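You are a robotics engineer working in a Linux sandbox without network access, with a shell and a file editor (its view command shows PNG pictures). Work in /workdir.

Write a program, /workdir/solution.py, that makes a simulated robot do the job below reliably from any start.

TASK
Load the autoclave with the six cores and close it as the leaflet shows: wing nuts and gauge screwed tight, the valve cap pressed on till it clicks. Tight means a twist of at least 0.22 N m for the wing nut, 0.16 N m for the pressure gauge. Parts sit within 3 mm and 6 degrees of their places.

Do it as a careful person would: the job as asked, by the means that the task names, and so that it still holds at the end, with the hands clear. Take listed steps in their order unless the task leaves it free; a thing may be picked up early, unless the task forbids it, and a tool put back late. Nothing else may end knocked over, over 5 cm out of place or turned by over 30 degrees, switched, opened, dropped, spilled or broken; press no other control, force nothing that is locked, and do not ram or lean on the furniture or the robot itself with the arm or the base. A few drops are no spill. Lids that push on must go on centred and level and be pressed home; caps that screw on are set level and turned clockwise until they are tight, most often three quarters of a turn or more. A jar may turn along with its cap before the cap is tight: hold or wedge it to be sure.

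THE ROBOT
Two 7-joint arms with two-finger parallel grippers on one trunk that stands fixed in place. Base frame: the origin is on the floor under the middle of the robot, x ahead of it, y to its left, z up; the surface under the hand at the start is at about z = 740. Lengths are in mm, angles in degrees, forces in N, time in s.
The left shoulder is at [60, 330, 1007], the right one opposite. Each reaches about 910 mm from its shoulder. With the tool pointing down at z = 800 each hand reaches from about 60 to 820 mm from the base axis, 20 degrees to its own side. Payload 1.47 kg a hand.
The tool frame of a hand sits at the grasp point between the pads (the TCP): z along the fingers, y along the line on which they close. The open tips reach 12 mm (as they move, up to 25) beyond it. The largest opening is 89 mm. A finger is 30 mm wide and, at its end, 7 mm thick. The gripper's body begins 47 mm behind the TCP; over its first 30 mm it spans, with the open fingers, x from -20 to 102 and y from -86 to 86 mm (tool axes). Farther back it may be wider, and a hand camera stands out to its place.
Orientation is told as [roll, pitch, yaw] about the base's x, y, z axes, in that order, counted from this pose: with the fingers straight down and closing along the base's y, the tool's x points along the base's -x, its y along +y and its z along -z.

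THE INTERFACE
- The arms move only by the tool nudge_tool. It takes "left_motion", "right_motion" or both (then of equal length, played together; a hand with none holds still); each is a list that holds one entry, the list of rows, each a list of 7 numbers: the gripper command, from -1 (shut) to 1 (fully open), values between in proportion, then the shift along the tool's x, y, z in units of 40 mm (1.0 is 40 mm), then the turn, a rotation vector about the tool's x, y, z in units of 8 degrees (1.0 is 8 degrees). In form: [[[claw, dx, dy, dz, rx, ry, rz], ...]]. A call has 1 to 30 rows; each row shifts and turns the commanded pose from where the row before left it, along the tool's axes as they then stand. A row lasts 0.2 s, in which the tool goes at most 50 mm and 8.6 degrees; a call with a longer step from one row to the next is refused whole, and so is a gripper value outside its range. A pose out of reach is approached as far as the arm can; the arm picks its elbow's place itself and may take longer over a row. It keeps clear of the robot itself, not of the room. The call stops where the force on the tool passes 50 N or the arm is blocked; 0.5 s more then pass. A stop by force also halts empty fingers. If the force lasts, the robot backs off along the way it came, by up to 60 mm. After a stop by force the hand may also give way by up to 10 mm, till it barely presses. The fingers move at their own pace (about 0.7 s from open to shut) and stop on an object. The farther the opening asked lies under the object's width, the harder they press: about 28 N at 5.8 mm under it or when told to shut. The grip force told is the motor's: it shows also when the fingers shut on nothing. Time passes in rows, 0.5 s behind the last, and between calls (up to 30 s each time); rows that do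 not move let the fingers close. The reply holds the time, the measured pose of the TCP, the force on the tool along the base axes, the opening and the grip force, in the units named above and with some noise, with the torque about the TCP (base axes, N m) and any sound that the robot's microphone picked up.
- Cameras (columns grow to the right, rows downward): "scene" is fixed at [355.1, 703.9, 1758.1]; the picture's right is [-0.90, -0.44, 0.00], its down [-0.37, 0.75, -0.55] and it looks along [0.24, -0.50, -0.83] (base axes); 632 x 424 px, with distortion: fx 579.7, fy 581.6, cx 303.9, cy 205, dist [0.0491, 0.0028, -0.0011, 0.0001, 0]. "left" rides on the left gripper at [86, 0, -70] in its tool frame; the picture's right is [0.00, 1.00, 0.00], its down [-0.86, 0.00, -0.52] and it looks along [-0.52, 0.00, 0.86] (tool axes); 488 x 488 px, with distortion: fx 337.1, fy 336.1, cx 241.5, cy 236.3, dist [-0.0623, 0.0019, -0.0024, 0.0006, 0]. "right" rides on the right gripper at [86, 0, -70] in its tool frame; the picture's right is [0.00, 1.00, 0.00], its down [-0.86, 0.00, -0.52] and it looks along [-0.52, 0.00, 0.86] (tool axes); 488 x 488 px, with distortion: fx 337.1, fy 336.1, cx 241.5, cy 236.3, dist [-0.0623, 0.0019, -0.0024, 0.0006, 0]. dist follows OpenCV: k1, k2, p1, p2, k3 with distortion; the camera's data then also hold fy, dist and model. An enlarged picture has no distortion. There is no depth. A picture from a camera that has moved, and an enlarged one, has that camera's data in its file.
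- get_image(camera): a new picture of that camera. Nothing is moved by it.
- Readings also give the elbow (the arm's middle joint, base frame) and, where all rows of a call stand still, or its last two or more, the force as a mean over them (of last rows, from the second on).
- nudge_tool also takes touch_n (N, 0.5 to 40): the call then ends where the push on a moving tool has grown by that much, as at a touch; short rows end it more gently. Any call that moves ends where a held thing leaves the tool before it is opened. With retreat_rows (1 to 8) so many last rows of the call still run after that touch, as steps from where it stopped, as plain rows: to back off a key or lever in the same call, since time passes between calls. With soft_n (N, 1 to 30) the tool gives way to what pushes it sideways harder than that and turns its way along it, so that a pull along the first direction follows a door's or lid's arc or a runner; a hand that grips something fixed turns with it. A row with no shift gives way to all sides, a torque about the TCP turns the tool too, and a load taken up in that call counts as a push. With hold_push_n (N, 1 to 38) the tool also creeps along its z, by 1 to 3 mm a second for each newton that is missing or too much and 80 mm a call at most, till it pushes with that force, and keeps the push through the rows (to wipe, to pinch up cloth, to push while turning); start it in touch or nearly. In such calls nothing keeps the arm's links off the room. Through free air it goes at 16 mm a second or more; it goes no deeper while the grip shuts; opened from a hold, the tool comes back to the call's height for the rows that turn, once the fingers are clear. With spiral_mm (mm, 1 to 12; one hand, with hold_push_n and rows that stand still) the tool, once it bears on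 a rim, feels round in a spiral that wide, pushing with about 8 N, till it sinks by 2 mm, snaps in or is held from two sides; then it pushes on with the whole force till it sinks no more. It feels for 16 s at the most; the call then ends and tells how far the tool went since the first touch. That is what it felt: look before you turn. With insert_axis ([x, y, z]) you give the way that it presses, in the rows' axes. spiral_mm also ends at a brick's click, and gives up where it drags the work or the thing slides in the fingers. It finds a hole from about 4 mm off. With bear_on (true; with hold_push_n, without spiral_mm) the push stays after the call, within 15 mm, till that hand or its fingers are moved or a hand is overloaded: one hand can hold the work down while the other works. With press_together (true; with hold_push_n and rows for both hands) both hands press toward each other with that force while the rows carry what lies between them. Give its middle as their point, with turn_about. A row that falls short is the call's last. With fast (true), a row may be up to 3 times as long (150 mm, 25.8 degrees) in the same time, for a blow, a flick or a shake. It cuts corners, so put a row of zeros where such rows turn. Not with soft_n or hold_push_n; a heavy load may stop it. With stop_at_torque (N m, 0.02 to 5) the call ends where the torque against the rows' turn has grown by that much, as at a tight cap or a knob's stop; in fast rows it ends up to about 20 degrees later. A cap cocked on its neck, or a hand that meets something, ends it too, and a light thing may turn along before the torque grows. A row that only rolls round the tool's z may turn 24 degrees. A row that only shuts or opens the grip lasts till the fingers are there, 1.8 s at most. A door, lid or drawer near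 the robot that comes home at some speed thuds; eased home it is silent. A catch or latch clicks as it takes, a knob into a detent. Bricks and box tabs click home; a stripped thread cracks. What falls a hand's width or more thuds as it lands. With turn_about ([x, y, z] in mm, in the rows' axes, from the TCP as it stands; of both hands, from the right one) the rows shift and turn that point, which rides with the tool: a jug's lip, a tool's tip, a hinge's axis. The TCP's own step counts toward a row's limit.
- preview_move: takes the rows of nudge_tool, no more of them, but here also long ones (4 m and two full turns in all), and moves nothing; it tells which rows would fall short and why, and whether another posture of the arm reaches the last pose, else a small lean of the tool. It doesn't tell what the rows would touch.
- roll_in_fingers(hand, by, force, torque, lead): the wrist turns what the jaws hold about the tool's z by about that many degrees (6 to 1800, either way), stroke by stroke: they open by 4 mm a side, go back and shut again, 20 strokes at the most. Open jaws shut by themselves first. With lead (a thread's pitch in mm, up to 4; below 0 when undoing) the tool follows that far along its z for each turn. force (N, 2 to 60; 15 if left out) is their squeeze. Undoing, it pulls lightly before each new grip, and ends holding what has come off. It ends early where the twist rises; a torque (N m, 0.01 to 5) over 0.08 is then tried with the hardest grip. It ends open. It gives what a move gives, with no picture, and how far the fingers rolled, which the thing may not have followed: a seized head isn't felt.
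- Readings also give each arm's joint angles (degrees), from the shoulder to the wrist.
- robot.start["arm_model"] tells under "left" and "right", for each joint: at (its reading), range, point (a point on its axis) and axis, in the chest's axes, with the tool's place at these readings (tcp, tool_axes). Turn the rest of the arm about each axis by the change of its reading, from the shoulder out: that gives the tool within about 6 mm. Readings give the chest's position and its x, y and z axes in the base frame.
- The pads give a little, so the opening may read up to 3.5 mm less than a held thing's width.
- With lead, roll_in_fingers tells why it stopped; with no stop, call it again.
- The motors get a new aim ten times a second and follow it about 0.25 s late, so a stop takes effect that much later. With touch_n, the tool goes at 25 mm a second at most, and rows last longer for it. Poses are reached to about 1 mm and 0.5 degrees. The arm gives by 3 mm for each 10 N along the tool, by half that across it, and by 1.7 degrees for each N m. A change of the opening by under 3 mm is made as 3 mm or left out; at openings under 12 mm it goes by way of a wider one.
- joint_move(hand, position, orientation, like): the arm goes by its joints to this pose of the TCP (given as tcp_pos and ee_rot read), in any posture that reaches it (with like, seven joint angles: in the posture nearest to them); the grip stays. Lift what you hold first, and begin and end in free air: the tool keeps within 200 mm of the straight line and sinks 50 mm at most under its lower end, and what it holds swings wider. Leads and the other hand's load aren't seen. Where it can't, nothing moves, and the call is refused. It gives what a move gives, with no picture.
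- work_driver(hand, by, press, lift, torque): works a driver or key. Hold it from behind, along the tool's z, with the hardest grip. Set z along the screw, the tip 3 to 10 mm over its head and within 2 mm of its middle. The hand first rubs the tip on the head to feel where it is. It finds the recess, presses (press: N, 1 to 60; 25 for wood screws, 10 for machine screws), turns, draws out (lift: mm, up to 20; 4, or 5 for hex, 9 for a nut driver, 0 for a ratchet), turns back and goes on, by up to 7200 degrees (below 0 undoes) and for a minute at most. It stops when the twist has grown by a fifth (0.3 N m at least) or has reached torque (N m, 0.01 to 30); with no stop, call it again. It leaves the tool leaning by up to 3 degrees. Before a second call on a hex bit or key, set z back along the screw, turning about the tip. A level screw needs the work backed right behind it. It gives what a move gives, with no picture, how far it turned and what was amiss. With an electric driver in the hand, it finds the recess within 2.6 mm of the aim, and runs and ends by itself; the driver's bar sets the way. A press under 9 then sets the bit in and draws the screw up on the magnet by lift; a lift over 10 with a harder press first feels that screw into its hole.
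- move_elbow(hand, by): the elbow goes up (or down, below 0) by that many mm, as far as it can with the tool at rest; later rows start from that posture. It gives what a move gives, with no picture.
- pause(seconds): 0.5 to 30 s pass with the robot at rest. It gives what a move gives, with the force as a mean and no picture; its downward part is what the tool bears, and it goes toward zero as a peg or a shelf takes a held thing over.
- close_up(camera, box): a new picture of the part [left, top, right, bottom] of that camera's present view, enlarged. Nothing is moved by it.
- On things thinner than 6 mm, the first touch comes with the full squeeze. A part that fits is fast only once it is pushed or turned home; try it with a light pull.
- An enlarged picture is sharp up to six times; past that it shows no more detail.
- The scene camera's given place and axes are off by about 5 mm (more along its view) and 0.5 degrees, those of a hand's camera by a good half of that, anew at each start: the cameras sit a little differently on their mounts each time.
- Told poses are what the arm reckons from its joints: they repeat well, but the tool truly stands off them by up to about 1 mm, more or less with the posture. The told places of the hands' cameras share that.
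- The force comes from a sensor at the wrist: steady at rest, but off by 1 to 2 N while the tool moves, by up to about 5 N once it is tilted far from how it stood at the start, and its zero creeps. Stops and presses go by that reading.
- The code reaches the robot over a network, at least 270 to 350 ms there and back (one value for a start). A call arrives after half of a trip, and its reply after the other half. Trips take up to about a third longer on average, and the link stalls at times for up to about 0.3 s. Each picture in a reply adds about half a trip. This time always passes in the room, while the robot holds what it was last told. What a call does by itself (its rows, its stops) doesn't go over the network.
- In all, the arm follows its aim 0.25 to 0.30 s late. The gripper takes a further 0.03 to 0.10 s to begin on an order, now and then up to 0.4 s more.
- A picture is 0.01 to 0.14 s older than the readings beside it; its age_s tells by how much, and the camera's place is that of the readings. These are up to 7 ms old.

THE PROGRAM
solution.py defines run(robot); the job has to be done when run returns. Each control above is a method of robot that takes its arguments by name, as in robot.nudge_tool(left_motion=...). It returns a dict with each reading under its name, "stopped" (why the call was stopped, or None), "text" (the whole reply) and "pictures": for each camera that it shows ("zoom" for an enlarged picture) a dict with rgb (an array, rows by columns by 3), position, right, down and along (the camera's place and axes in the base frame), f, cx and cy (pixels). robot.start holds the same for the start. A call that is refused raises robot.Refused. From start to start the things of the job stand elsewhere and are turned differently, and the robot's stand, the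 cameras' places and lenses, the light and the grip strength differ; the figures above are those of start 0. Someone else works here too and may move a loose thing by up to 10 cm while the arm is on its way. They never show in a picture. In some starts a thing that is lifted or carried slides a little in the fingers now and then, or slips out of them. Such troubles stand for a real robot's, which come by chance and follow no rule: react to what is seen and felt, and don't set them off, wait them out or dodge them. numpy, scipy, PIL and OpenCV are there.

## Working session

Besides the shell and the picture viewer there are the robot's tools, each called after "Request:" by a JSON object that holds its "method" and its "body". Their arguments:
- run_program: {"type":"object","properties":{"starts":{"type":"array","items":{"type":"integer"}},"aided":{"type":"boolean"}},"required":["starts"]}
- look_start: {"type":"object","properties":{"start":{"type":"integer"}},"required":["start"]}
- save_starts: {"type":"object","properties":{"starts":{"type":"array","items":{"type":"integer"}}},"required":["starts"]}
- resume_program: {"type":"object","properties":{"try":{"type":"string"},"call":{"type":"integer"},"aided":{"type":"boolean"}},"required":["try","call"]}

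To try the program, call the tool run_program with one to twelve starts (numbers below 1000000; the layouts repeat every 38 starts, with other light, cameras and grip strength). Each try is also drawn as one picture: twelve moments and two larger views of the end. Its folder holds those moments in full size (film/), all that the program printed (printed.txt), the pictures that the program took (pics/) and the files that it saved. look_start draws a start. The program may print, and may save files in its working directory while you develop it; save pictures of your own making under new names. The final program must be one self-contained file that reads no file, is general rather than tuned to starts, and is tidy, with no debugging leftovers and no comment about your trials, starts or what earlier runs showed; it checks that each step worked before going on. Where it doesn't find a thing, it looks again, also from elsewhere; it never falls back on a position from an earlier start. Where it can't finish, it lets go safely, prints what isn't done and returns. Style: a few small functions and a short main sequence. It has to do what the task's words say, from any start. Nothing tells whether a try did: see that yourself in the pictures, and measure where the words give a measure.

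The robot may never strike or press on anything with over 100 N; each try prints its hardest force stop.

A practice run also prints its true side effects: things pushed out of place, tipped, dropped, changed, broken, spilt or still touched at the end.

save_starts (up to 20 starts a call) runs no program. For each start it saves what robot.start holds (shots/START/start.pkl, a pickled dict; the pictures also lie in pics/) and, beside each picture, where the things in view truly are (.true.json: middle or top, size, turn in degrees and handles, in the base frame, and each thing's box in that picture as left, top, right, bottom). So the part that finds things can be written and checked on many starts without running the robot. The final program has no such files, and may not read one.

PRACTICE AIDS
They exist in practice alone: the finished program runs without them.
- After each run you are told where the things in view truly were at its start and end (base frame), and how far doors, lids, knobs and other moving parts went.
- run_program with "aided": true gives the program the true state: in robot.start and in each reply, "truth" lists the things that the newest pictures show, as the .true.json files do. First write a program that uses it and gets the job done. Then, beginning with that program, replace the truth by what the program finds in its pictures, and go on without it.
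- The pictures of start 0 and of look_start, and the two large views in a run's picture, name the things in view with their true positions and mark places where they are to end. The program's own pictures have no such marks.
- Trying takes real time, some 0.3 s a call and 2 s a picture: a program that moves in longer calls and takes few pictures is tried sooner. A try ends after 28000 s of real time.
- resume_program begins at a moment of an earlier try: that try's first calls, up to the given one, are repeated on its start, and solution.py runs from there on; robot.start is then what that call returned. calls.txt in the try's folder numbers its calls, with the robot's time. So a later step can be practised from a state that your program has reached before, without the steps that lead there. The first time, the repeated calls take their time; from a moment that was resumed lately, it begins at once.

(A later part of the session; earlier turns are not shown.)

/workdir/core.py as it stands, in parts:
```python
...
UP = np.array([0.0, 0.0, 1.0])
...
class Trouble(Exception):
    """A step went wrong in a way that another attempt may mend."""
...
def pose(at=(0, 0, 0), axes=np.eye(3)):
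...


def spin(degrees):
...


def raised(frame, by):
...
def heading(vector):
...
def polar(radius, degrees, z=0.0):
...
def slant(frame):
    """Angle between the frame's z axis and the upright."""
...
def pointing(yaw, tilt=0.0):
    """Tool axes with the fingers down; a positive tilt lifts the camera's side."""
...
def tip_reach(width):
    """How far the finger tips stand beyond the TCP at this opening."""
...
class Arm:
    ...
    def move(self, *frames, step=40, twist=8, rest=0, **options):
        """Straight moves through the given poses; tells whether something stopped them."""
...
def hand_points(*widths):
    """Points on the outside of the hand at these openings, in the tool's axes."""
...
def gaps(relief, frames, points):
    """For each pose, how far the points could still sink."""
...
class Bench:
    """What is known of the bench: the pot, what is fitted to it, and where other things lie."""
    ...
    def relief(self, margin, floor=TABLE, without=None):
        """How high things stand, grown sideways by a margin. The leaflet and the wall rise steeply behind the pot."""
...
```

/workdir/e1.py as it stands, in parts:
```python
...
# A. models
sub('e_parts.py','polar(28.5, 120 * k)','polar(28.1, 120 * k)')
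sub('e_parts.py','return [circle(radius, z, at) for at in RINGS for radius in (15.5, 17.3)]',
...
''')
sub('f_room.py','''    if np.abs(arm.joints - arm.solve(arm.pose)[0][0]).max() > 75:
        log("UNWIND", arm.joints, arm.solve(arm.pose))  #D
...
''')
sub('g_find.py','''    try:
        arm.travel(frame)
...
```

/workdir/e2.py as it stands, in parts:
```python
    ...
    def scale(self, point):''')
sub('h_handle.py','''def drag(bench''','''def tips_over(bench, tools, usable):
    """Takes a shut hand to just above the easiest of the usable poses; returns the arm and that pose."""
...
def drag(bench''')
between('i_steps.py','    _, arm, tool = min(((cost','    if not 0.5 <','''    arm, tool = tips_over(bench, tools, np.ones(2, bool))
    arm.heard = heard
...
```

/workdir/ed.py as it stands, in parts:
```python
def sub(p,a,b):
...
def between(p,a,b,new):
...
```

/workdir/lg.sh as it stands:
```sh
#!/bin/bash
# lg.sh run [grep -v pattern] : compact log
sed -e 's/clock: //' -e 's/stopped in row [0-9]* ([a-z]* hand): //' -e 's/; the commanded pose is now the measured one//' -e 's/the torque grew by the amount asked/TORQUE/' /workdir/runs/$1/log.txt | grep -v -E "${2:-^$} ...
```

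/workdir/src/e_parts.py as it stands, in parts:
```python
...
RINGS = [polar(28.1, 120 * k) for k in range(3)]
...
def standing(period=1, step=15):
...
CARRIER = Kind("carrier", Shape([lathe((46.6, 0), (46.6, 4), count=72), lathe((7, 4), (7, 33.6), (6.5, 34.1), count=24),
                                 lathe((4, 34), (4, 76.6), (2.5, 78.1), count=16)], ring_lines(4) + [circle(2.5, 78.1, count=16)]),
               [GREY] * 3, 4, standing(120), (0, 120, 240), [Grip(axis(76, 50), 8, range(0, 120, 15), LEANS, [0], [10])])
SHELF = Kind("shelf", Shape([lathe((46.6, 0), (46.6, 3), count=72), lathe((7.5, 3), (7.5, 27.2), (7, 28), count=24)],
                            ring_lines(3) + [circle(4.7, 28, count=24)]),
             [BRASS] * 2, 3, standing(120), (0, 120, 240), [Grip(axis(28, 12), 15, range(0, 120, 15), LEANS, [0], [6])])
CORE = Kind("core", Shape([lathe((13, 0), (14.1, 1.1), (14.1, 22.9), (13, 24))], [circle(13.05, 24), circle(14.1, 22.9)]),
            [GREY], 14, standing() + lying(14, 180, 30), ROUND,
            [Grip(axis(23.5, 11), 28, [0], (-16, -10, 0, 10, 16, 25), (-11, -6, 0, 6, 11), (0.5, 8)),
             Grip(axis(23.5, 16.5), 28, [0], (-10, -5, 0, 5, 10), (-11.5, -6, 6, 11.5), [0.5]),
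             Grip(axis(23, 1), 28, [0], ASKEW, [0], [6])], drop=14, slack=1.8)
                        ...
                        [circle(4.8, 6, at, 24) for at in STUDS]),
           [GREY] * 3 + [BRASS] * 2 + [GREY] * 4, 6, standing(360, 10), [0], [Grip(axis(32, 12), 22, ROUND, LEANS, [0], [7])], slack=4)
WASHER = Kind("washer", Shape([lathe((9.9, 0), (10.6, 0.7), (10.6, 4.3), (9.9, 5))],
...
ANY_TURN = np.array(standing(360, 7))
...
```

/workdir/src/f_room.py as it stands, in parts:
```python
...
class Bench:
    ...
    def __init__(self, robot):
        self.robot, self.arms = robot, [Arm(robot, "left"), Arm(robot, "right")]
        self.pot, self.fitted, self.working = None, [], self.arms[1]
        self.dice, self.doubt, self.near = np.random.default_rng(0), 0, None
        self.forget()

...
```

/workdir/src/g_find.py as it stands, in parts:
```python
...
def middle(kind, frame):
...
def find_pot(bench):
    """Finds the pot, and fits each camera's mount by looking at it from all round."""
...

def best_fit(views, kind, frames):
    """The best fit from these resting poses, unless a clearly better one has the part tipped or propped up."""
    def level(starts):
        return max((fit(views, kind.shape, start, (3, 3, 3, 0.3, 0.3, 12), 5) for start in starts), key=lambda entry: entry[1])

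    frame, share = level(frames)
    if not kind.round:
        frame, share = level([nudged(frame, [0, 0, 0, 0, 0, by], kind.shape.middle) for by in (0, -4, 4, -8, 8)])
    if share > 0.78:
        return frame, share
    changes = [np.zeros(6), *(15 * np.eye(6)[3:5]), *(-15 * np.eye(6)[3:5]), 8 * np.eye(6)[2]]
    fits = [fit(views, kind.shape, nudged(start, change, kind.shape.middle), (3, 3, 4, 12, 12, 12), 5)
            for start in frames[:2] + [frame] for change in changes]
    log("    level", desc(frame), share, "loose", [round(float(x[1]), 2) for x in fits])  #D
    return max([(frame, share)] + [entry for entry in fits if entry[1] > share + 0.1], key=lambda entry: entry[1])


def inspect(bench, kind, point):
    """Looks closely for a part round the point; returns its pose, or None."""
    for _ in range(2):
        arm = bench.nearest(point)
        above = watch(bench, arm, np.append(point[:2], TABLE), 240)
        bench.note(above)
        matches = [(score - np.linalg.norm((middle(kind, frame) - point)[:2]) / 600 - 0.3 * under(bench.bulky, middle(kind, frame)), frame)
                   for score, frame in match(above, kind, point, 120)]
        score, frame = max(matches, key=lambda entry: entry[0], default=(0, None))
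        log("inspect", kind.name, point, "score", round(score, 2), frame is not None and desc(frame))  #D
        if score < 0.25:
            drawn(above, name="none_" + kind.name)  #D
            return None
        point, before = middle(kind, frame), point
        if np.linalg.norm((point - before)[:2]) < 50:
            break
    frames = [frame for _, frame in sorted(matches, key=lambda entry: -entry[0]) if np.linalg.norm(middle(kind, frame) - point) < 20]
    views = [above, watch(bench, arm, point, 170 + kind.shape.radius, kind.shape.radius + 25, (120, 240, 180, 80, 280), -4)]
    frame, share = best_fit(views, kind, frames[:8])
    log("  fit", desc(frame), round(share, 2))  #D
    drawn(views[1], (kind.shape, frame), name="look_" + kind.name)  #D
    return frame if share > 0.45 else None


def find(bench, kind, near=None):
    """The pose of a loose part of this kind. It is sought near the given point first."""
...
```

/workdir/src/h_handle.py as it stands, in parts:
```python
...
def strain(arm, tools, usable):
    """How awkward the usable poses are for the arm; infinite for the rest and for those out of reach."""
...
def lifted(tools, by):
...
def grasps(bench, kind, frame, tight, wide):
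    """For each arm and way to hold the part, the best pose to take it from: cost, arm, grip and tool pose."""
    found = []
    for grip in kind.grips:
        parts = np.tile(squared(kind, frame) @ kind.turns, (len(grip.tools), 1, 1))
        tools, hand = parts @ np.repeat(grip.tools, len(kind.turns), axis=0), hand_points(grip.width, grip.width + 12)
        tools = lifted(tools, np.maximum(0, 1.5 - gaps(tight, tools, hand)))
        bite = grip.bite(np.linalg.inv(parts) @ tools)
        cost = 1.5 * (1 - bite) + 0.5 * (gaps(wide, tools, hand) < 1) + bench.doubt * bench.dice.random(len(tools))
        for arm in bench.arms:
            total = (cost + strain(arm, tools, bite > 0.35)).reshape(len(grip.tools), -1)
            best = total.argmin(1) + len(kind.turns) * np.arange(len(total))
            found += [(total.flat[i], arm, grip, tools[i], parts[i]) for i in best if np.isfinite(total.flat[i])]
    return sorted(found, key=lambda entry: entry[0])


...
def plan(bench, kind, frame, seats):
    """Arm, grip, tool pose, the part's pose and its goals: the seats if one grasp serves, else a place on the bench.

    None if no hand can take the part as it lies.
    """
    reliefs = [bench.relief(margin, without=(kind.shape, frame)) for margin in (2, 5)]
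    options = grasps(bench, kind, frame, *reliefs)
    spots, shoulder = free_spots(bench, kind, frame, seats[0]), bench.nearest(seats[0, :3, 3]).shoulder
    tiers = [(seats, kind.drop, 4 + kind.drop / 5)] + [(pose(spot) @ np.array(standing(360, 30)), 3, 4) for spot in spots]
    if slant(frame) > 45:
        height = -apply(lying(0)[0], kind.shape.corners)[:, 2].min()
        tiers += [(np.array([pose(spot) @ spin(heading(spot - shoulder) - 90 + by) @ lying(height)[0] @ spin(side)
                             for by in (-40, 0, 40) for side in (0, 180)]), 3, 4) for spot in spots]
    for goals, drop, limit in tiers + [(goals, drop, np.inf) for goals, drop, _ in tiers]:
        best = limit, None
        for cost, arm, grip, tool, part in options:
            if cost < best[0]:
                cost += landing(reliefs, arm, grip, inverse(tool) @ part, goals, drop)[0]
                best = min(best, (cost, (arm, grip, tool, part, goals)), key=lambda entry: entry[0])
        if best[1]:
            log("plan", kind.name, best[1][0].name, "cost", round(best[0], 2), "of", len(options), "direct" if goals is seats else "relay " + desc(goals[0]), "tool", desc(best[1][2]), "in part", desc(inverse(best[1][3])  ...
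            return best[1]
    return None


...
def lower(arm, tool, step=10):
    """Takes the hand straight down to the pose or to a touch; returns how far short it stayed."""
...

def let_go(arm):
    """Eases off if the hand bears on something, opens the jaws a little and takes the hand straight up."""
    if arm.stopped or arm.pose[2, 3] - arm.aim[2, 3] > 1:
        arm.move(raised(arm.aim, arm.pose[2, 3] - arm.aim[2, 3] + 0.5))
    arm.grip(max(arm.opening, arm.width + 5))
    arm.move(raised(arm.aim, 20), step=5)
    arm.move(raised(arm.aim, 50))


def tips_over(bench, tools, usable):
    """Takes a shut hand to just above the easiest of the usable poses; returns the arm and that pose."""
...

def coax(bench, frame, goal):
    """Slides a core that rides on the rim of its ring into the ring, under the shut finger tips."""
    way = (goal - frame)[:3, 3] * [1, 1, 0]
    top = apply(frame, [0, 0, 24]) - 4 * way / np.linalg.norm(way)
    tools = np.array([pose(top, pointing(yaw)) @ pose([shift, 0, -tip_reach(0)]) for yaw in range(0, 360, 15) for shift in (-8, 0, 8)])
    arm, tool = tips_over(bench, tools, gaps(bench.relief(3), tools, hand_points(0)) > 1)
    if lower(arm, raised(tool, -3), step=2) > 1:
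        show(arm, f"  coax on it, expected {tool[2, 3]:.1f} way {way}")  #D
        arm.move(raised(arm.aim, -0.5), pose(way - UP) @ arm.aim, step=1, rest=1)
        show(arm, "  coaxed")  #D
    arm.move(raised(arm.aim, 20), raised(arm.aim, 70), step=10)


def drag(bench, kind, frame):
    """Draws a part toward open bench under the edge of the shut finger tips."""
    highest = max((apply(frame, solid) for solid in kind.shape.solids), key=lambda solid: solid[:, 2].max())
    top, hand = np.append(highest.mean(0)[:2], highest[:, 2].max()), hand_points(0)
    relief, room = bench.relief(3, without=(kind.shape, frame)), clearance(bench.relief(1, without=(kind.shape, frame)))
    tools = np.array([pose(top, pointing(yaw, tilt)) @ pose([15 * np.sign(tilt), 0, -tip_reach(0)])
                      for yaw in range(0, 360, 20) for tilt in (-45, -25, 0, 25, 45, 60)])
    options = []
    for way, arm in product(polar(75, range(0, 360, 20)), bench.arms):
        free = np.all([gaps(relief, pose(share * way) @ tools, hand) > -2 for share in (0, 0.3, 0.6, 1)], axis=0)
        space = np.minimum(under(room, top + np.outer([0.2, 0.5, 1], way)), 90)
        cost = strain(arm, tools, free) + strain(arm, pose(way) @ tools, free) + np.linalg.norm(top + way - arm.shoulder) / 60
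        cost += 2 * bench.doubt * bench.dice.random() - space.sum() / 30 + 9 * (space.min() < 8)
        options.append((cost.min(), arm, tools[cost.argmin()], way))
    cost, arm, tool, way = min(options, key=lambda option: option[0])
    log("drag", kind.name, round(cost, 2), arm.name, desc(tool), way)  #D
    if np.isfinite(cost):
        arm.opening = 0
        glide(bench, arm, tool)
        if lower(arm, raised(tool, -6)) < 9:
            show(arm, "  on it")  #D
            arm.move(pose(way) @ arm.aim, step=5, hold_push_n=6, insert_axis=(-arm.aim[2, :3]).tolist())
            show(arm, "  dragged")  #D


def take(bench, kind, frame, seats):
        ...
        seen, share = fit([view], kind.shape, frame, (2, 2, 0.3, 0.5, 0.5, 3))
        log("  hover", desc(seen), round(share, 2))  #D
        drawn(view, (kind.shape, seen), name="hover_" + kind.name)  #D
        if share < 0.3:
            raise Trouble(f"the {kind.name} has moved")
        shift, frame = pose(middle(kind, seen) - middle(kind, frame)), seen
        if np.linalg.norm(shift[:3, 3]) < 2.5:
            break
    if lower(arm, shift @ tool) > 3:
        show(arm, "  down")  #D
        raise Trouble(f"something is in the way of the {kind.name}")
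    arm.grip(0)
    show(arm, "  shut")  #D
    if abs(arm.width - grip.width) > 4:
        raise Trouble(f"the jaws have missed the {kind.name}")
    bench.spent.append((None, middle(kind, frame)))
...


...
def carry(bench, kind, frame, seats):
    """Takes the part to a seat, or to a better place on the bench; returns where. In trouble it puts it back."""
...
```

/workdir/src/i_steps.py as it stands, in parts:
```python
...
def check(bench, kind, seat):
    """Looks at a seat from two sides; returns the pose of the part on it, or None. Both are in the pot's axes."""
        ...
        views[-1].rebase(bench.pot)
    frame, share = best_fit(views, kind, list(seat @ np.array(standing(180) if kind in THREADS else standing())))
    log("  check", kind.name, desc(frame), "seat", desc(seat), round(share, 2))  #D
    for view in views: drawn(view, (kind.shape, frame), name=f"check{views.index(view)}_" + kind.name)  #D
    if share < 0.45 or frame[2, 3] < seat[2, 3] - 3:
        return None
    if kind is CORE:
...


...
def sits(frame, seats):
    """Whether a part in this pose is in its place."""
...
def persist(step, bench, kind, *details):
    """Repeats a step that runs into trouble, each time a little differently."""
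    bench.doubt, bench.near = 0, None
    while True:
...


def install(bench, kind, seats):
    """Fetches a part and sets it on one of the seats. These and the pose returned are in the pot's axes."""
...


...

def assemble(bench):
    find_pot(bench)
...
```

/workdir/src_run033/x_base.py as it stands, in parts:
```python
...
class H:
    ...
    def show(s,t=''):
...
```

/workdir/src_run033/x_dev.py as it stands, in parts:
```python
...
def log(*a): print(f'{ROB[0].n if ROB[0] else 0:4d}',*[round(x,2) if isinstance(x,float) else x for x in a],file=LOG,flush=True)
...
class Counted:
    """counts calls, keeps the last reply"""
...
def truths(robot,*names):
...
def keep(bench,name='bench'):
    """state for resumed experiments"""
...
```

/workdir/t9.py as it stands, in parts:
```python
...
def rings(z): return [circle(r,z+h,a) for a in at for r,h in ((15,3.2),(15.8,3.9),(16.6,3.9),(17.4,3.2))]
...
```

```bash
cd /workdir; cat > e3.py <<'EOF'
from ed import *
between('h_handle.py','def coax','def drag','''def coax(bench, frame, goal):
    """Slides a core that rides on the rim of its ring into the ring, under the shut finger tips."""
    way, outward = (goal - frame)[:3, 3] * [1, 1, 0], heading(goal[:3, 3] - bench.pot[:3, 3])
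    tools = np.array([pose(goal[:3, 3] + polar(1.5, outward, 26), pointing(outward + yaw, tilt)) @ pose([0, 0, -tip_reach(0)])
                      for yaw, tilt in ((180, 9), (0, -9))])
    arm, tool = tips_over(bench, pose(-way / 2) @ tools, gaps(bench.relief(1), tools, hand_points(0)) > -2)
    if lower(arm, raised(tool, -3), step=2) > 1:
        show(arm, f"  coax on it, expected {tool[2, 3]:.1f} way {way}")  #D
        arm.move(raised(arm.aim, -0.5), pose(way - UP) @ arm.aim, step=1, rest=1)
        show(arm, "  coaxed")  #D
    arm.move(raised(arm.aim, 20), raised(arm.aim, 70), step=10)


''')
sub('e_parts.py','LEANS, [0], [10])])','LEANS, [0], [10])],\n               slack=9)')
sub('e_parts.py','LEANS, [0], [6])])\nCORE','LEANS, [0], [6])],\n             slack=9)\nCORE')
sub('e_parts.py','[7])], slack=4)','[7])], slack=8)')
sub('g_find.py','def best_fit(views, kind, frames):','def best_fit(views, kind, frames, enough):')
sub('g_find.py','if share > 0.78:','if share > enough:')
sub('g_find.py','entry[1] > share + 0.1]','entry[1] > share + 0.08]')
sub('g_find.py','frames[:8])','frames[:8], 0.8)')
sub('i_steps.py','else standing())))','else standing())), 0.9)')
sub('i_steps.py','share < 0.45 or','share < (0.65 if kind is CORE else 0.45) or')
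between('i_steps.py','def install','def assemble','''def install(bench, kind, seats, base=np.eye(4)):
    """Fetches a part and sets it on one of the seats on the base. That and the pose returned are in the pot's axes."""
    frame = check(bench, kind, base @ seats[0]) if bench.doubt else None
    for _ in range(6):
        placed, goals = True, base @ seats
        if frame is not None and sits(frame, goals):
            seat = pose([*frame[:2, 3], goals[0, 2, 3]]) @ spin(heading(frame[:3, 0]))
            bench.fitted.append((kind.shape, seat))
            keep(bench)  #D
            return seat
        if frame is not None and kind is CORE and slant(frame) < 25:
            coax(bench, bench.pot @ frame, bench.pot @ goals[0])
        else:
            frame = find(bench, kind, bench.near) if frame is None else bench.pot @ frame
            goal, placed = carry(bench, kind, frame, bench.pot @ goals)
            bench.near = middle(kind, goal)
        frame = check(bench, kind, goals[0]) if placed else None
    raise Trouble(f"the {kind.name} does not go into its place")


def load_tray(bench, kind, seat, level):
    """Puts a tray into the pot and a core into each of its rings. Returns the tray's pose."""
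    tray = persist(install, bench, kind, seat @ kind.turns)
    for ring in RINGS:
        persist(install, bench, CORE, pose(ring + level * UP) @ ANY_TURN, tray)
    return tray


''')
EOF
python3 e3.py
cat > src/y12.py <<'EOF'


def run(robot):
    """cores dropped off centre on purpose"""
    global steer
    robot=Counted(robot);bench=Bench(robot);plain=steer;off=[np.zeros(3)]
    def skewed(arm,tool): plain(arm,pose(off[0])@tool)
    steer=skewed
    flip=robot.start['left_tcp_pos'][0]*10%2>=1
    try:
        find_pot(bench)
        tray=persist(install,bench,CARRIER,pose(-80*UP)@CARRIER.turns)
        for ring,o in zip(RINGS,(polar(3.8,90),polar(3.8,120),polar(3.8,60)) if bench.pot[0,3]>620 else (polar(3.5,0),polar(3.8,30),polar(3.8,-30))):
            off[0]=o
            persist(install,bench,CORE,pose(ring+4*UP)@ANY_TURN,tray)
        truths(robot,'concrete','carrier')
    except Lost as e:
        log('LOST',e);print('LOST',e)
EOF
./mk.sh y12
```

```text
(no output)
```

Request:
{"method": "run_program", "body": {"starts": [39,44], "aided": true}}

```text
start 39: the program ran to its end; ended at 640 s after 339 calls; force stops 0; side effects: none; picture: runs/036_start39/film.png
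truly, at the start (base frame, mm): lower carrier middle [513.0, -72.0, 779.0], turned -64.0 degrees; core shelf middle [790.0, 388.0, 754.0], turned 73.0 degrees; concrete core middle [724.0, 296.0, 752.0], turned 102.0 degrees; concrete core middle [475.0, 164.0, 752.0], turned -15.0 degrees; concrete core middle [591.0, 284.0, 752.0], turned 55.0 degrees; concrete core middle [582.0, 144.0, 752.0], turned 179.0 degrees; concrete core middle [772.0, -18.0, 752.0], turned -72.0 degrees; concrete core middle [667.0, 85.0, 752.0], turned -161.0 degrees; red seal middle [747.0, 185.0, 744.0], turned 82.0 degrees; autoclave lid middle [810.0, -171.0, 760.0], turned -160.0 degrees; thick washer middle [467.0, -190.0, 757.0], turned -82.0 degrees; thick washer middle [474.0, -239.0, 757.0], turned -82.0 degrees; thick washer middle [481.0, -289.0, 757.0], turned -82.0 degrees; thick washer middle [488.0, -338.0, 757.0], turned -82.0 degrees; wing nut middle [501.0, 108.0, 748.0], turned 121.0 degrees; wing nut middle [595.0, -240.0, 748.0], turned -99.0 degrees
truly, at the end (base frame, mm): lower carrier middle [650.0, -41.0, 799.0], turned 150.0 degrees; core shelf middle [790.0, 388.0, 754.0], turned 73.0 degrees; concrete core middle [724.0, 296.0, 752.0], turned 102.0 degrees; concrete core middle [678.0, -40.0, 776.0], turned -54.0 degrees; concrete core middle [591.0, 284.0, 752.0], turned 55.0 degrees; concrete core middle [636.0, -16.0, 776.0], turned -96.0 degrees; concrete core middle [772.0, -18.0, 752.0], turned -72.0 degrees; concrete core middle [635.0, -65.0, 776.0], turned -123.0 degrees; red seal middle [747.0, 185.0, 744.0], turned 82.0 degrees; autoclave lid middle [810.0, -171.0, 760.0], turned -160.0 degrees; thick washer middle [467.0, -190.0, 757.0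], turned -82.0 degrees; thick washer middle [474.0, -239.0, 757.0], turned -82.0 degrees; thick washer middle [481.0, -289.0, 757.0], turned -82.0 degrees; thick washer middle [488.0, -338.0, 757.0], turned -82.0 degrees; wing nut middle [501.0, 108.0, 748.0], turned 121.0 degrees; wing nut middle [595.0, -240.0, 748.0], turned -99.0 degrees

start 44: the program ran to its end; ended at 396 s after 235 calls; force stops 0; side effects: none; picture: runs/036_start44/film.png
truly, at the start (base frame, mm): lower carrier middle [652.0, 170.0, 779.0], turned 163.0 degrees; core shelf middle [451.0, 35.0, 754.0], turned -55.0 degrees; concrete core middle [484.0, 147.0, 752.0], turned 72.0 degrees; concrete core middle [536.0, 251.0, 752.0], turned -20.0 degrees; concrete core middle [425.0, 175.0, 752.0], turned -101.0 degrees; concrete core middle [800.0, 79.0, 752.0], turned 149.0 degrees; concrete core middle [777.0, 16.0, 752.0], turned 67.0 degrees; concrete core middle [438.0, 278.0, 752.0], turned 142.0 degrees; red seal middle [677.0, 333.0, 744.0], turned 151.0 degrees; autoclave lid middle [721.0, -256.0, 760.0], turned 16.0 degrees; thick washer middle [450.0, -198.0, 757.0], turned -76.0 degrees; thick washer middle [462.0, -247.0, 757.0], turned -76.0 degrees; thick washer middle [474.0, -295.0, 757.0], turned -76.0 degrees; thick washer middle [486.0, -344.0, 757.0], turned -76.0 degrees; wing nut middle [404.0, -224.0, 748.0], turned 84.0 degrees; wing nut middle [394.0, -416.0, 748.0], turned -58.0 degrees
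truly, at the end (base frame, mm): lower carrier middle [599.0, -40.0, 799.0], turned -90.0 degrees; core shelf middle [451.0, 35.0, 754.0], turned -55.0 degrees; concrete core middle [484.0, 147.0, 752.0], turned 72.0 degrees; concrete core middle [536.0, 251.0, 752.0], turned -20.0 degrees; concrete core middle [425.0, 175.0, 752.0], turned -101.0 degrees; concrete core middle [801.0, 77.0, 752.0], turned 148.0 degrees; concrete core middle [777.0, 16.0, 752.0], turned 67.0 degrees; concrete core middle [438.0, 278.0, 752.0], turned 142.0 degrees; red seal middle [677.0, 333.0, 744.0], turned 151.0 degrees; autoclave lid middle [721.0, -256.0, 760.0], turned 16.0 degrees; thick washer middle [462.0, -247.0, 757.0], turned -76.0 degrees; thick washer middle [474.0, -295.0, 757.0], turned -76.0 degrees; thick washer middle [486.0, -344.0, 757.0], turned -76.0 degrees; wing nut middle [404.0, -224.0, 748.0], turned 84.0 degrees; wing nut middle [394.0, -416.0, 748.0], turned -58.0 degrees; wing nut middle [449.0, -61.0, 748.0], turned -15.0 degrees
LOST the hand's move was cut short
```

```bash
cd /workdir; for s in 39 44; do ./lg.sh 036_start$s 'off|miss \[|firm|pot |hover|inspect|truth lower|steer|shut|plan|fit|truth.*752' 200 | awk '$1>=90'; echo; done
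```

```text
 102   in hand [0.2 -0.7 77.4 sl179.6@124 hx-179.8] -> [-0.4 -1.8 77.4 sl179.7@150 hx179.0] 0.83
 106   set: rise -3.0 gap -0.1 part [646.7 -39.9 759.8 sl0.1@-160 hx-120.0] goal [646.7 -39.3 760.0 sl0.0@-15 hx-119.9] left [648.4 -40.2 837.2 sl179.7@-76 hx59.0] err [0. 0. 0.] w 8.2 F [-0.2  0.1 -1
 115 ELBOW [-30.9  36.5  61.2 115.1   2.6  15.5 -71.9] [   4.9   21.3   22.   111.1   53.    26.1 -106.3] [ 0.7  -0.24  0.45] None
 119   check carrier [0.2 -0.6 -80.4 sl0.1@-6 hx-0.1] seat [0.0 0.0 -80.0 sl0.0@0 hx0.0] 0.94
 139   in hand [8.1 -1.3 43.4 sl170.1@2 hx-179.9] -> [7.8 -0.1 43.4 sl170.1@-0 hx-179.9] 0.89
 145   set: rise 12.5 gap 6.9 part [675.7 -40.0 771.0 sl0.1@167 hx175.2] goal [675.5 -40.4 764.1 sl0.1@33 hx175.0] right [660.5 -38.9 812.4 sl170.0@-5 hx-4.7] err [0. 0. 0.] w 27.9 F [ 0.  -0.4 -0.1] 
 163     level [28.1 -1.7 -76.4 sl0.1@124 hx0.1] 0.88 loose [0.81, 0.57, 0.81, 0.57, 0.63, 0.81, 0.81, 0.59, 0.8, 0.8, 0.62, 0.8]
 163   check core [28.1 -1.7 -76.4 sl0.1@124 hx0.1] seat [28.3 -0.7 -76.0 sl0.0@0 hx-0.1] 0.88
 163   tray [0.2 -0.6 -80.0 sl0.0@0 hx-0.1] -> [0.4 -0.6 -80.1 sl0.1@153 hx-0.1] 0.93 core in tray [27.73 -1.03  3.64]
 185   in hand [8.6 0.0 43.6 sl169.9@-0 hx-179.9] -> [8.9 -0.5 43.6 sl170.0@3 hx-179.9] 0.82
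 192   set: rise 13.1 gap 7.4 part [634.2 -16.5 771.2 sl0.5@92 hx-65.7] goal [633.9 -16.4 763.9 sl0.1@114 hx-66.1] right [641.1 -30.9 812.7 sl170.5@113 hx114.4] err [0. 0. 0.] w 27.5 F [1.4 0.6 0.9] T
 208     level [-13.8 23.6 -74.7 sl0.1@-18 hx1.0] 0.64 loose [0.94, 0.94, 0.94, 0.61, 0.57, 0.94, 0.94, 0.94, 0.93, 0.67, 0.57, 0.94]
 208   check core [-16.6 25.8 -73.9 sl9.9@-36 hx0.4] seat [-13.6 23.7 -76.1 sl0.1@153 hx-0.1] 0.94
 208   tray [0.4 -0.6 -80.1 sl0.1@153 hx-0.1] -> [0.5 -0.6 -80.1 sl0.1@179 hx-0.2] 0.89 core in tray [-17.16  26.37   6.2 ]
 212   coax on it, expected 813.7 way [ 3.12 -2.04 -0.  ] right [633.7 -17.5 814.5 sl171.0@120 hx119.7] err [ 0.22 -0.36  3.82] w 0.0 F [-0.7 -0.5  3.4] T [-0.02  0.05  0.  ] 378.0
 213   coaxed right [635.4 -17.7 814.6 sl170.9@120 hx119.8] err [-1.19  1.48  4.92] w 0.0 F [-2.3  0.7  5.5] T [-0.04  0.06  0.  ] 380.1
 222     level [-13.7 23.7 -74.7 sl0.1@-58 hx-1.7] 0.62 loose [0.95, 0.94, 0.94, 0.61, 0.59, 0.94, 0.93, 0.95, 0.94, 0.62, 0.59, 0.93]
 222   check core [-16.5 25.7 -73.9 sl9.8@-34 hx3.2] seat [-13.5 23.8 -76.1 sl0.1@179 hx-0.2] 0.95
 222   tray [0.5 -0.6 -80.1 sl0.1@179 hx-0.2] -> [0.6 -0.6 -80.1 sl0.1@-154 hx-0.2] 0.9 core in tray [-17.15  26.27   6.21]
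 226   coax on it, expected 813.4 way [ 3.11 -1.93 -0.  ] right [633.8 -17.2 814.7 sl171.2@118 hx119.6] err [ 0.35 -0.19  4.25] w 0.0 F [-0.2 -0.2  2.9] T [-0.02  0.09  0.03] 414.2
 227   coaxed right [636.2 -17.7 814.6 sl171.2@118 hx119.7] err [-0.36  1.25  5.15] w 0.0 F [-1.8  0.4  4.6] T [-0.06  0.04  0.  ] 416.2
 229 ELBOW [ -5.6  53.8  53.   70.1 -33.   72.8 -76.7] [ 12.9  43.2  19.4  71.5  -4.7  67.2 -90.6] [-0.66 -0.25  2.45] None
 237     level [-13.5 23.7 -74.8 sl0.1@-40 hx0.5] 0.61 loose [0.94, 0.94, 0.94, 0.58, 0.61, 0.94, 0.95, 0.94, 0.94, 0.71, 0.6, 0.94]
 237   check core [-16.3 25.7 -73.9 sl9.8@-32 hx0.2] seat [-13.4 23.8 -76.1 sl0.1@-154 hx-0.2] 0.95
 237   tray [0.6 -0.6 -80.1 sl0.1@-154 hx-0.2] -> [0.7 -0.6 -80.1 sl0.1@-142 hx-0.3] 0.9 core in tray [-17.16  26.18   6.14]
 242   coax on it, expected 813.7 way [ 3.11 -1.85 -0.  ] right [634.8 -17.4 814.9 sl170.9@117 hx118.9] err [ 1.1  -0.07  4.23] w 0.0 F [-0.8 -0.5  3.2] T [-0.06  0.06  0.  ] 453.0
 243   coaxed right [636.5 -18.3 814.5 sl170.7@117 hx119.0] err [-0.31  0.88  4.83] w 0.0 F [-1.6  0.5  5.1] T [-0.03  0.11  0.01] 455.1
 252     level [-13.2 23.7 -74.7 sl0.1@-49 hx-1.4] 0.64 loose [0.93, 0.94, 0.93, 0.6, 0.62, 0.94, 0.93, 0.94, 0.94, 0.62, 0.56, 0.93]
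 252   check core [-16.1 25.6 -73.8 sl9.9@-31 hx1.0] seat [-13.2 23.8 -76.1 sl0.1@-142 hx-0.3] 0.94
 252   tray [0.7 -0.6 -80.1 sl0.1@-142 hx-0.3] -> [0.9 -0.6 -80.1 sl0.1@-133 hx-0.4] 0.9 core in tray [-17.19  26.09   6.29]
 256   coax on it, expected 813.4 way [ 3.14 -1.77 -0.  ] right [634.5 -17.3 814.8 sl171.2@119 hx118.6] err [0. 0. 0.] w 0.0 F [-0.1 -0.2  0.8] T [-0.01  0.03  0.  ] 489.9 TOUCH
 257   coaxed right [638.3 -19.7 813.9 sl171.3@119 hx118.6] err [ 0.66 -0.63  0.1 ] w 0.0 F [ 0.  -0.6  1.7] T [-0.04 -0.01 -0.01] 492.0
 266     level [-13.1 23.7 -74.8 sl0.2@-47 hx0.6] 0.63 loose [0.93, 0.94, 0.94, 0.68, 0.59, 0.93, 0.94, 0.93, 0.92, 0.7, 0.59, 0.93]
 266   check core [-16.0 25.5 -74.0 sl9.8@-31 hx1.3] seat [-13.0 23.8 -76.1 sl0.1@-133 hx-0.4] 0.94
 266   tray [0.9 -0.6 -80.1 sl0.1@-133 hx-0.4] -> [0.8 -0.6 -80.1 sl0.1@-110 hx-0.4] 0.9 core in tray [-17.01  26.05   6.03]
 271   coax on it, expected 813.6 way [ 2.96 -1.73 -0.  ] right [633.5 -17.0 815.1 sl171.0@119 hx118.6] err [0. 0. 0.] w 0.0 F [ 0.2 -0.2  0.5] T [0.02 0.06 0.  ] 526.6 TOUCH
 272   coaxed right [636.1 -18.9 814.2 sl171.0@118 hx118.6] err [-0.36 -0.17  0.1 ] w 0.0 F [-0.2 -0.2  1.1] T [ 0.01 -0.02 -0.01] 528.7
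 281   check core [-13.2 23.4 -76.2 sl0.1@-85 hx0.9] seat [-13.0 23.8 -76.1 sl0.1@-110 hx-0.4] 0.93
 281   tray [0.8 -0.6 -80.1 sl0.1@-110 hx-0.4] -> [0.9 -0.6 -80.1 sl0.1@-103 hx-0.4] 0.88 core in tray [-14.2   23.92   3.89]
 281 TROUBLE the core does not go into its place
 292   check core [-13.1 23.4 -76.1 sl0.1@-141 hx-1.0] seat [-13.0 23.8 -76.1 sl0.1@-103 hx-0.4] 0.92
 292   tray [0.9 -0.6 -80.1 sl0.1@-103 hx-0.4] -> [0.8 -0.6 -80.1 sl0.1@-96 hx-0.4] 0.88 core in tray [-14.14  23.9    3.99]
 312   in hand [8.1 0.3 44.1 sl169.8@-2 hx179.9] -> [7.0 1.4 44.1 sl169.9@-2 hx179.9] 0.8
 319   set: rise 11.6 gap 5.2 part [634.1 -65.5 769.2 sl0.2@5 hx63.1] goal [633.9 -64.4 764.0 sl0.2@-168 hx62.8] left [641.9 -52.9 811.4 sl169.8@-116 hx-117.0] err [0. 0. 0.] w 27.5 F [ 1.1 -0.9  0.8]
 339   check core [-12.9 -24.4 -76.1 sl0.1@-71 hx1.2] seat [-13.4 -24.8 -76.2 sl0.1@-96 hx-0.4] 0.95
 339   tray [0.8 -0.6 -80.1 sl0.1@-96 hx-0.4] -> [1.4 -0.2 -80.1 sl0.1@-52 hx0.1] 0.84 core in tray [-14.29 -24.16   4.07]
 339    truth concrete core [678.0, -40.0, 776.0] -54.0 0 [764.0, 788.0]
 339    truth concrete core [636.0, -16.0, 776.0] -96.0 0 [764.0, 788.0]
 339    truth concrete core [635.0, -65.0, 776.0] -123.0 0 [764.0, 788.0]

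 108 calibrated left [597.3 -38.8 840.0 sl0.0@19 hx0.0] 0.81 [-0.7 -2.2 -4.9 sl0.1@-161 hx0.2]
 114     level [651.0 171.0 739.8 sl0.2@-16 hx12.1] 0.69 loose [0.68, 0.39, 0.31, 0.45, 0.47, 0.68, 0.63, 0.53, 0.37, 0.57, 0.52, 0.68, 0.68, 0.46, 0.34, 0.59, 0.55, 0.67]
 125   in hand [0.6 -0.7 77.6 sl179.7@90 hx-180.0] -> [0.1 -0.3 77.6 sl179.9@97 hx179.4] 0.68
 129   set: rise -3.0 gap -0.0 part [597.7 -38.5 760.0 sl0.4@-32 hx-119.9] goal [597.6 -39.1 760.0 sl0.1@7 hx-119.9] left [598.2 -39.0 837.6 sl179.7@150 hx59.5] err [0. 0. 0.] w 7.9 F [ 0.5  0.5 -2. ]
 138 ELBOW [ -24.8   21.4   55.3  122.    42.    18.3 -101.5] [ -13.8   17.6   43.3  120.8   51.8   22.  -107.9] [ 0.52 -0.19 -0.49] None
 142   check carrier [0.8 0.4 -80.4 sl0.0@-95 hx0.1] seat [0.0 0.0 -80.0 sl0.0@0 hx0.0] 0.91
 156 TROUBLE the jaws have missed the core
 157    !! the held thing left the tool
 168     level [28.9 -0.1 -80.5 sl0.0@8 hx1.1] 0.56 loose [0.5, 0.49, 0.53, 0.48, 0.51, 0.54, 0.52, 0.51, 0.55, 0.5, 0.52, 0.54]
 168   check core [28.9 -0.1 -80.5 sl0.0@8 hx1.1] seat [28.9 0.5 -76.0 sl0.0@0 hx0.1] 0.56
 175 BLOCKED [20.  72.9 -4.5 22.6  3.8 75.2  0.9] left [777.9 83.6 856.0 sl170.7@-15 hx-17.5] err [0. 0. 0.] w 39.6 F [ 0.4  0.2 -0.1] T [-0.03  0.06 -0.01] 278.0 left hand out of reach, approached as
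 175 TROUBLE the hand's move was cut short
 186     level [28.9 -0.2 -80.8 sl0.0@113 hx2.7] 0.56 loose [0.53, 0.52, 0.52, 0.53, 0.53, 0.52, 0.5, 0.54, 0.5, 0.49, 0.52, 0.51]
 186   check core [28.9 -0.2 -80.8 sl0.0@113 hx2.7] seat [28.9 0.5 -76.0 sl0.0@0 hx0.1] 0.56
 193 BLOCKED [18.4 70.4  2.9 27.3 -3.5 72.6  1.6] left [778.7 83.0 855.8 sl170.3@-15 hx-18.4] err [0. 0. 0.] w 39.6 F [0.6 0.4 0.2] T [-0.07  0.1  -0.01] 311.6 left hand out of reach, approached as fa
 193 TROUBLE the hand's move was cut short
 204     level [28.9 -0.2 -80.7 sl0.0@101 hx1.9] 0.54 loose [0.52, 0.51, 0.54, 0.49, 0.49, 0.53, 0.53, 0.52, 0.53, 0.53, 0.5, 0.51]
 204   check core [28.9 -0.2 -80.7 sl0.0@101 hx1.9] seat [28.9 0.5 -76.0 sl0.0@0 hx0.1] 0.54
 212 BLOCKED [ 20.5  72.5 -13.   23.9  15.6  74.7 161.9] left [780.1 87.8 855.6 sl170.1@-33 hx147.2] err [0. 0. 0.] w 40.0 F [ 0.6 -0.1 -0.2] T [ 0.03  0.09 -0.01] 350.3 left hand out of reach, approa
 212 TROUBLE the hand's move was cut short
 221 ELBOW [-23.8  55.8  66.   84.8 -20.3  56.3 -81.6] [  13.1   34.8    9.3   83.9   32.3   59.8 -111.1] [ 0.53 -0.25 -0.01] None
 225     level [28.4 -0.1 -79.1 sl0.0@59 hx-6.9] 0.55 loose [0.52, 0.53, 0.52, 0.51, 0.54, 0.56, 0.57, 0.53, 0.53, 0.52, 0.51, 0.54]
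 225   check core [28.4 -0.1 -79.1 sl0.0@59 hx-6.9] seat [28.9 0.5 -76.0 sl0.0@0 hx0.1] 0.55
 232 BLOCKED [ 22.2  74.7 -17.4  20.3  16.1  76.3   1.4] left [778.6 84.4 854.6 sl170.5@-13 hx-15.0] err [0. 0. 0.] w 39.6 F [ 0.9  0.1 -0.5] T [-0.01  0.13 -0.02] 391.7 left hand out of reach, approa
 232 TROUBLE the hand's move was cut short
 235 LOST the hand's move was cut short
```

```bash
cd /workdir; ./lg.sh 036_start44 'firm|pot |inspect|steer|level|check' 420 | awk '$1>=143 && $1<=195'
```

```text
 148   fit [799.0 80.2 739.8 sl0.3@16 hx0.9] 0.88
 148 plan core left cost 4.87 of 45 direct tool [784.0 83.9 781.2 sl170.0@-14 hx-14.1] in part [15.5 0.0 41.5 sl170.0@180 hx-180.0]
 151   hover [798.9 79.6 739.6 sl0.1@-35 hx0.6] 0.92
 151     off [-1.12  2.76 76.63]
 152     off [-1.62  0.76 76.43]
 153     off end [-1.12  0.86 77.53]
 155     miss [-0.32  0.86  1.63]
 156   shut left [783.7 83.2 786.3 sl169.2@-15 hx-14.0] err [-0.12 -0.14  5.23] w 0.0 F [0.21 0.27 3.13] T [-0.04  0.04 -0.02] 243.7
 156 TROUBLE the jaws have missed the core
 157    !! the held thing left the tool
 174   fit [800.2 78.6 739.7 sl0.3@18 hx0.8] 0.86
 174 plan core left cost 5.68 of 44 direct tool [785.2 82.4 781.1 sl170.0@-14 hx-14.2] in part [15.5 0.0 41.5 sl170.0@-180 hx180.0]
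 175 BLOCKED [20.  72.9 -4.5 22.6  3.8 75.2  0.9] left [777.9 83.6 856.0 sl170.7@-15 hx-17.5] err [0. 0. 0.] w 39.6 F [ 0.4  0.2 -0.1] T [-0.03  0.06 -0.01] 278.0 left hand out of reach, approached as far as the arm can: row 16 (row 16: the arm is stretched; short by 8.0 mm and 3.0 degrees)
 175 TROUBLE the hand's move was cut short
 192   fit [800.0 78.5 739.5 sl0.2@19 hx-0.6] 0.85
 192 plan core left cost 5.97 of 44 direct tool [785.1 82.7 781.0 sl170.0@-16 hx-15.6] in part [15.5 -0.0 41.5 sl170.0@-180 hx180.0]
 193 BLOCKED [18.4 70.4  2.9 27.3 -3.5 72.6  1.6] left [778.7 83.0 855.8 sl170.3@-15 hx-18.4] err [0. 0. 0.] w 39.6 F [0.6 0.4 0.2] T [-0.07  0.1  -0.01] 311.6 left hand out of reach, approached as far as the arm can: row 16 (row 16: the arm is stretched; short by 6.0 mm and 3.0 degrees)
 193 TROUBLE the hand's move was cut short
```

```bash
cd /workdir; cat > e4.py <<'EOF'
from ed import *
sub('h_handle.py','strain(arm, tools, bite > 0.35)','strain(arm, lifted(tools, 110), bite > 0.35)')
sub('h_handle.py','''    tiers = [(seats, kind.drop, 4 + kind.drop / 5)] +''','''    limit = 4 + kind.drop / 5 + bench.relays if bench.doubt < 0.8 or bench.relays else 0
    tiers = [(seats, kind.drop, limit)] +''')
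sub('h_handle.py','''    let_go(arm)
    return goal, goals is seats''','''    let_go(arm)
    bench.relays += goals is not seats
    return goal, goals is seats''')
sub('f_room.py','self.dice, self.doubt, self.near = np.random.default_rng(0), 0, None','self.dice, self.doubt, self.relays, self.near = np.random.default_rng(0), 0, 0, None')
sub('i_steps.py','bench.doubt, bench.near = 0, None','bench.doubt, bench.relays, bench.near = 0, 0, None')
sub('h_handle.py','''    if lower(arm, shift @ tool) > 3:
        show(arm, "  down")  #D
        raise Trouble(f"something is in the way of the {kind.name}")
''','''    short = lower(arm, shift @ tool)
    if short > 3:
        show(arm, "  down")  #D
        raise Trouble(f"something is in the way of the {kind.name}")
    if short > 0.6 and not arm.stopped:
        arm.move(raised(arm.aim, -short), touch_n=5)
''')
between('h_handle.py','def coax','def drag','''def coax(bench, frame, goal):
    """Slides a core that rides on the rim of its ring into the ring, under the shut finger tips."""
    way, outward = polar(7, heading((goal - frame)[:3, 3])), heading(goal[:3, 3] - bench.pot[:3, 3])
    tools = np.array([pose(goal[:3, 3] + polar(1.5, outward, 26), pointing(outward + yaw, tilt)) @ pose([0, 0, -tip_reach(0)])
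                      for yaw, tilt in ((180, 9), (0, -9))])
    arm, tool = tips_over(bench, pose(-0.4 * way) @ tools, gaps(bench.relief(1), tools, hand_points(0)) > -2)
    if 1 < lower(arm, raised(tool, -3), step=2) < 10:
        show(arm, f"  coax on it, expected {tool[2, 3]:.1f} way {way}")  #D
        arm.move(pose(way) @ arm.aim, step=1, hold_push_n=5, insert_axis=(-arm.aim[2, :3]).tolist())
        show(arm, "  coaxed")  #D
    arm.move(raised(arm.aim, 20), raised(arm.aim, 70), step=10)


''')
sub('i_steps.py','''    for _ in range(6):
        placed, goals''','''    for _ in range(7):
        placed, goals''')
EOF
python3 e4.py; ./mk.sh y12; (for k in low lid gauge; do echo $k; python3 t6.py $k 25 3 | awk '$0~/\||RAKE|FAIL|LOOP/'; done) & (for k in nut cap seal carrier; do echo $k; python3 t6.py $k 25 3 | awk '$0~/RAKE|FAIL|LOOP/'; done) > v/b.txt; wait; cat v/b.txt
```

```text
low
[597.   9.] [808.  81.] 788 l g0 c0.1 t16/16 r-3 d16 | l g1 c4.0 t10/10 r12 d6 2s
[597.  59.] [815. 139.] 779 l g0 c0.1 t16/16 r-3 d16 | l g1 c4.5 t10/10 r12 d6 2s
[647. -41.] [820.  26.] 818 l g0 c0.4 t25/25 r-3 d14 | l g1 c4.0 t10/10 r12 d6 2s
lid
gauge
[547.  59.] [ 722. -400.] 666 r g3 c0.5 t0/0 r-1 | l g0 c1.4 t35/55 r-3 3s
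[647.   9.] [ 710. -410.] 655 r g0 c0.5 t0/0 r-1 | l g0 c1.4 t35/55 r-3 3s
nut
[547.   9.] [659.  34.] 668 RAKE 8.58 l [70.47694656 25.65151075  0.        ] [658 43 781 sl120@-100 hx-100] | l g0 c0.1 t0/0 r-3 | r g0 c1.2 t35/55 r-3 3s
[647.  59.] [784. 118.] 754 RAKE 6.81 l [57.45333323 48.20907073  0.        ] [783 113 784 sl155@-40 hx-40] | l g1 c1.6 t20/20 r-1 | r g0 c1.2 t35/55 r-3 3s
cap
seal
[597.   9.] [808.  81.] 788 RAKE 4.34 l [-37.5         64.95190528   0.        ] [811 82 776 sl155@20 hx-160] | l g0 c1.6 t0/0 r2 2s
[647. -41.] [820.  26.] 818 RAKE 6.3 l [-13.02361333  73.86058148   0.        ] [816 31 776 sl135@-60 hx-60] | RAKE 4.54 l [-37.5         64.95190528   0.        ] [813 83 776 sl155@20 hx-160] | l g0 c1.6 t0/0 r2 3s
carrier
```

Request:
{"method": "run_program", "body": {"starts": [77,44]}}

```text
start 77: the program ran to its end; ended at 960 s after 532 calls; force stops 0; side effects: none; picture: runs/037_start77/film.png
truly, at the start (base frame, mm): lower carrier middle [513.0, -72.0, 779.0], turned -64.0 degrees; core shelf middle [790.0, 388.0, 754.0], turned 73.0 degrees; concrete core middle [724.0, 296.0, 752.0], turned 102.0 degrees; concrete core middle [475.0, 164.0, 752.0], turned -15.0 degrees; concrete core middle [591.0, 284.0, 752.0], turned 55.0 degrees; concrete core middle [582.0, 144.0, 752.0], turned 179.0 degrees; concrete core middle [772.0, -18.0, 752.0], turned -72.0 degrees; concrete core middle [667.0, 85.0, 752.0], turned -161.0 degrees; red seal middle [747.0, 185.0, 744.0], turned 82.0 degrees; autoclave lid middle [810.0, -171.0, 760.0], turned -160.0 degrees; thick washer middle [467.0, -190.0, 757.0], turned -82.0 degrees; thick washer middle [474.0, -239.0, 757.0], turned -82.0 degrees; thick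 washer middle [481.0, -289.0, 757.0], turned -82.0 degrees; thick washer middle [488.0, -338.0, 757.0], turned -82.0 degrees; wing nut middle [501.0, 108.0, 748.0], turned 121.0 degrees; wing nut middle [595.0, -240.0, 748.0], turned -99.0 degrees
truly, at the end (base frame, mm): lower carrier middle [649.0, -42.0, 799.0], turned 31.0 degrees; core shelf middle [790.0, 388.0, 754.0], turned 73.0 degrees; concrete core middle [724.0, 296.0, 752.0], turned 102.0 degrees; concrete core middle [634.0, -18.0, 776.0], turned 65.0 degrees; concrete core middle [591.0, 284.0, 752.0], turned 55.0 degrees; concrete core middle [635.0, -67.0, 776.0], turned 38.0 degrees; concrete core middle [676.0, -219.0, 752.0], turned 16.0 degrees; concrete core middle [678.0, -41.0, 776.0], turned -12.0 degrees; red seal middle [747.0, 185.0, 744.0], turned 82.0 degrees; autoclave lid middle [810.0, -171.0, 760.0], turned -160.0 degrees; thick washer middle [467.0, -190.0, 757.0], turned -82.0 degrees; thick washer middle [474.0, -239.0, 757.0], turned -82.0 degrees; thick washer middle [481.0, -289.0, 757.0], turned -82.0 degrees; thick washer middle [488.0, -338.0, 757.0], turned -82.0 degrees; wing nut middle [501.0, 108.0, 748.0], turned 121.0 degrees; wing nut middle [595.0, -240.0, 748.0], turned -99.0 degrees

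start 44: the program ran to its end; ended at 472 s after 281 calls; force stops 0; side effects: none; picture: runs/037_start44/film.png
truly, at the start (base frame, mm): lower carrier middle [652.0, 170.0, 779.0], turned 163.0 degrees; core shelf middle [451.0, 35.0, 754.0], turned -55.0 degrees; concrete core middle [484.0, 147.0, 752.0], turned 72.0 degrees; concrete core middle [536.0, 251.0, 752.0], turned -20.0 degrees; concrete core middle [425.0, 175.0, 752.0], turned -101.0 degrees; concrete core middle [800.0, 79.0, 752.0], turned 149.0 degrees; concrete core middle [777.0, 16.0, 752.0], turned 67.0 degrees; concrete core middle [438.0, 278.0, 752.0], turned 142.0 degrees; red seal middle [677.0, 333.0, 744.0], turned 151.0 degrees; autoclave lid middle [721.0, -256.0, 760.0], turned 16.0 degrees; thick washer middle [450.0, -198.0, 757.0], turned -76.0 degrees; thick washer middle [462.0, -247.0, 757.0], turned -76.0 degrees; thick washer middle [474.0, -295.0, 757.0], turned -76.0 degrees; thick washer middle [486.0, -344.0, 757.0], turned -76.0 degrees; wing nut middle [404.0, -224.0, 748.0], turned 84.0 degrees; wing nut middle [394.0, -416.0, 748.0], turned -58.0 degrees
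truly, at the end (base frame, mm): lower carrier middle [599.0, -40.0, 799.0], turned -90.0 degrees; core shelf middle [451.0, 35.0, 754.0], turned -55.0 degrees; concrete core middle [627.0, -39.0, 776.0], turned 72.0 degrees; concrete core middle [536.0, 251.0, 752.0], turned -20.0 degrees; concrete core middle [584.0, -16.0, 776.0], turned -11.0 degrees; concrete core middle [800.0, 79.0, 752.0], turned 149.0 degrees; concrete core middle [777.0, 16.0, 752.0], turned 67.0 degrees; concrete core middle [584.0, -63.0, 776.0], turned -17.0 degrees; red seal middle [677.0, 333.0, 744.0], turned 151.0 degrees; autoclave lid middle [721.0, -256.0, 760.0], turned 16.0 degrees; thick washer middle [450.0, -198.0, 757.0], turned -76.0 degrees; thick washer middle [462.0, -247.0, 757.0], turned -76.0 degrees; thick washer middle [474.0, -295.0, 757.0], turned -76.0 degrees; thick washer middle [486.0, -344.0, 757.0], turned -76.0 degrees; wing nut middle [404.0, -224.0, 748.0], turned 84.0 degrees; wing nut middle [394.0, -416.0, 748.0], turned -58.0 degrees
```

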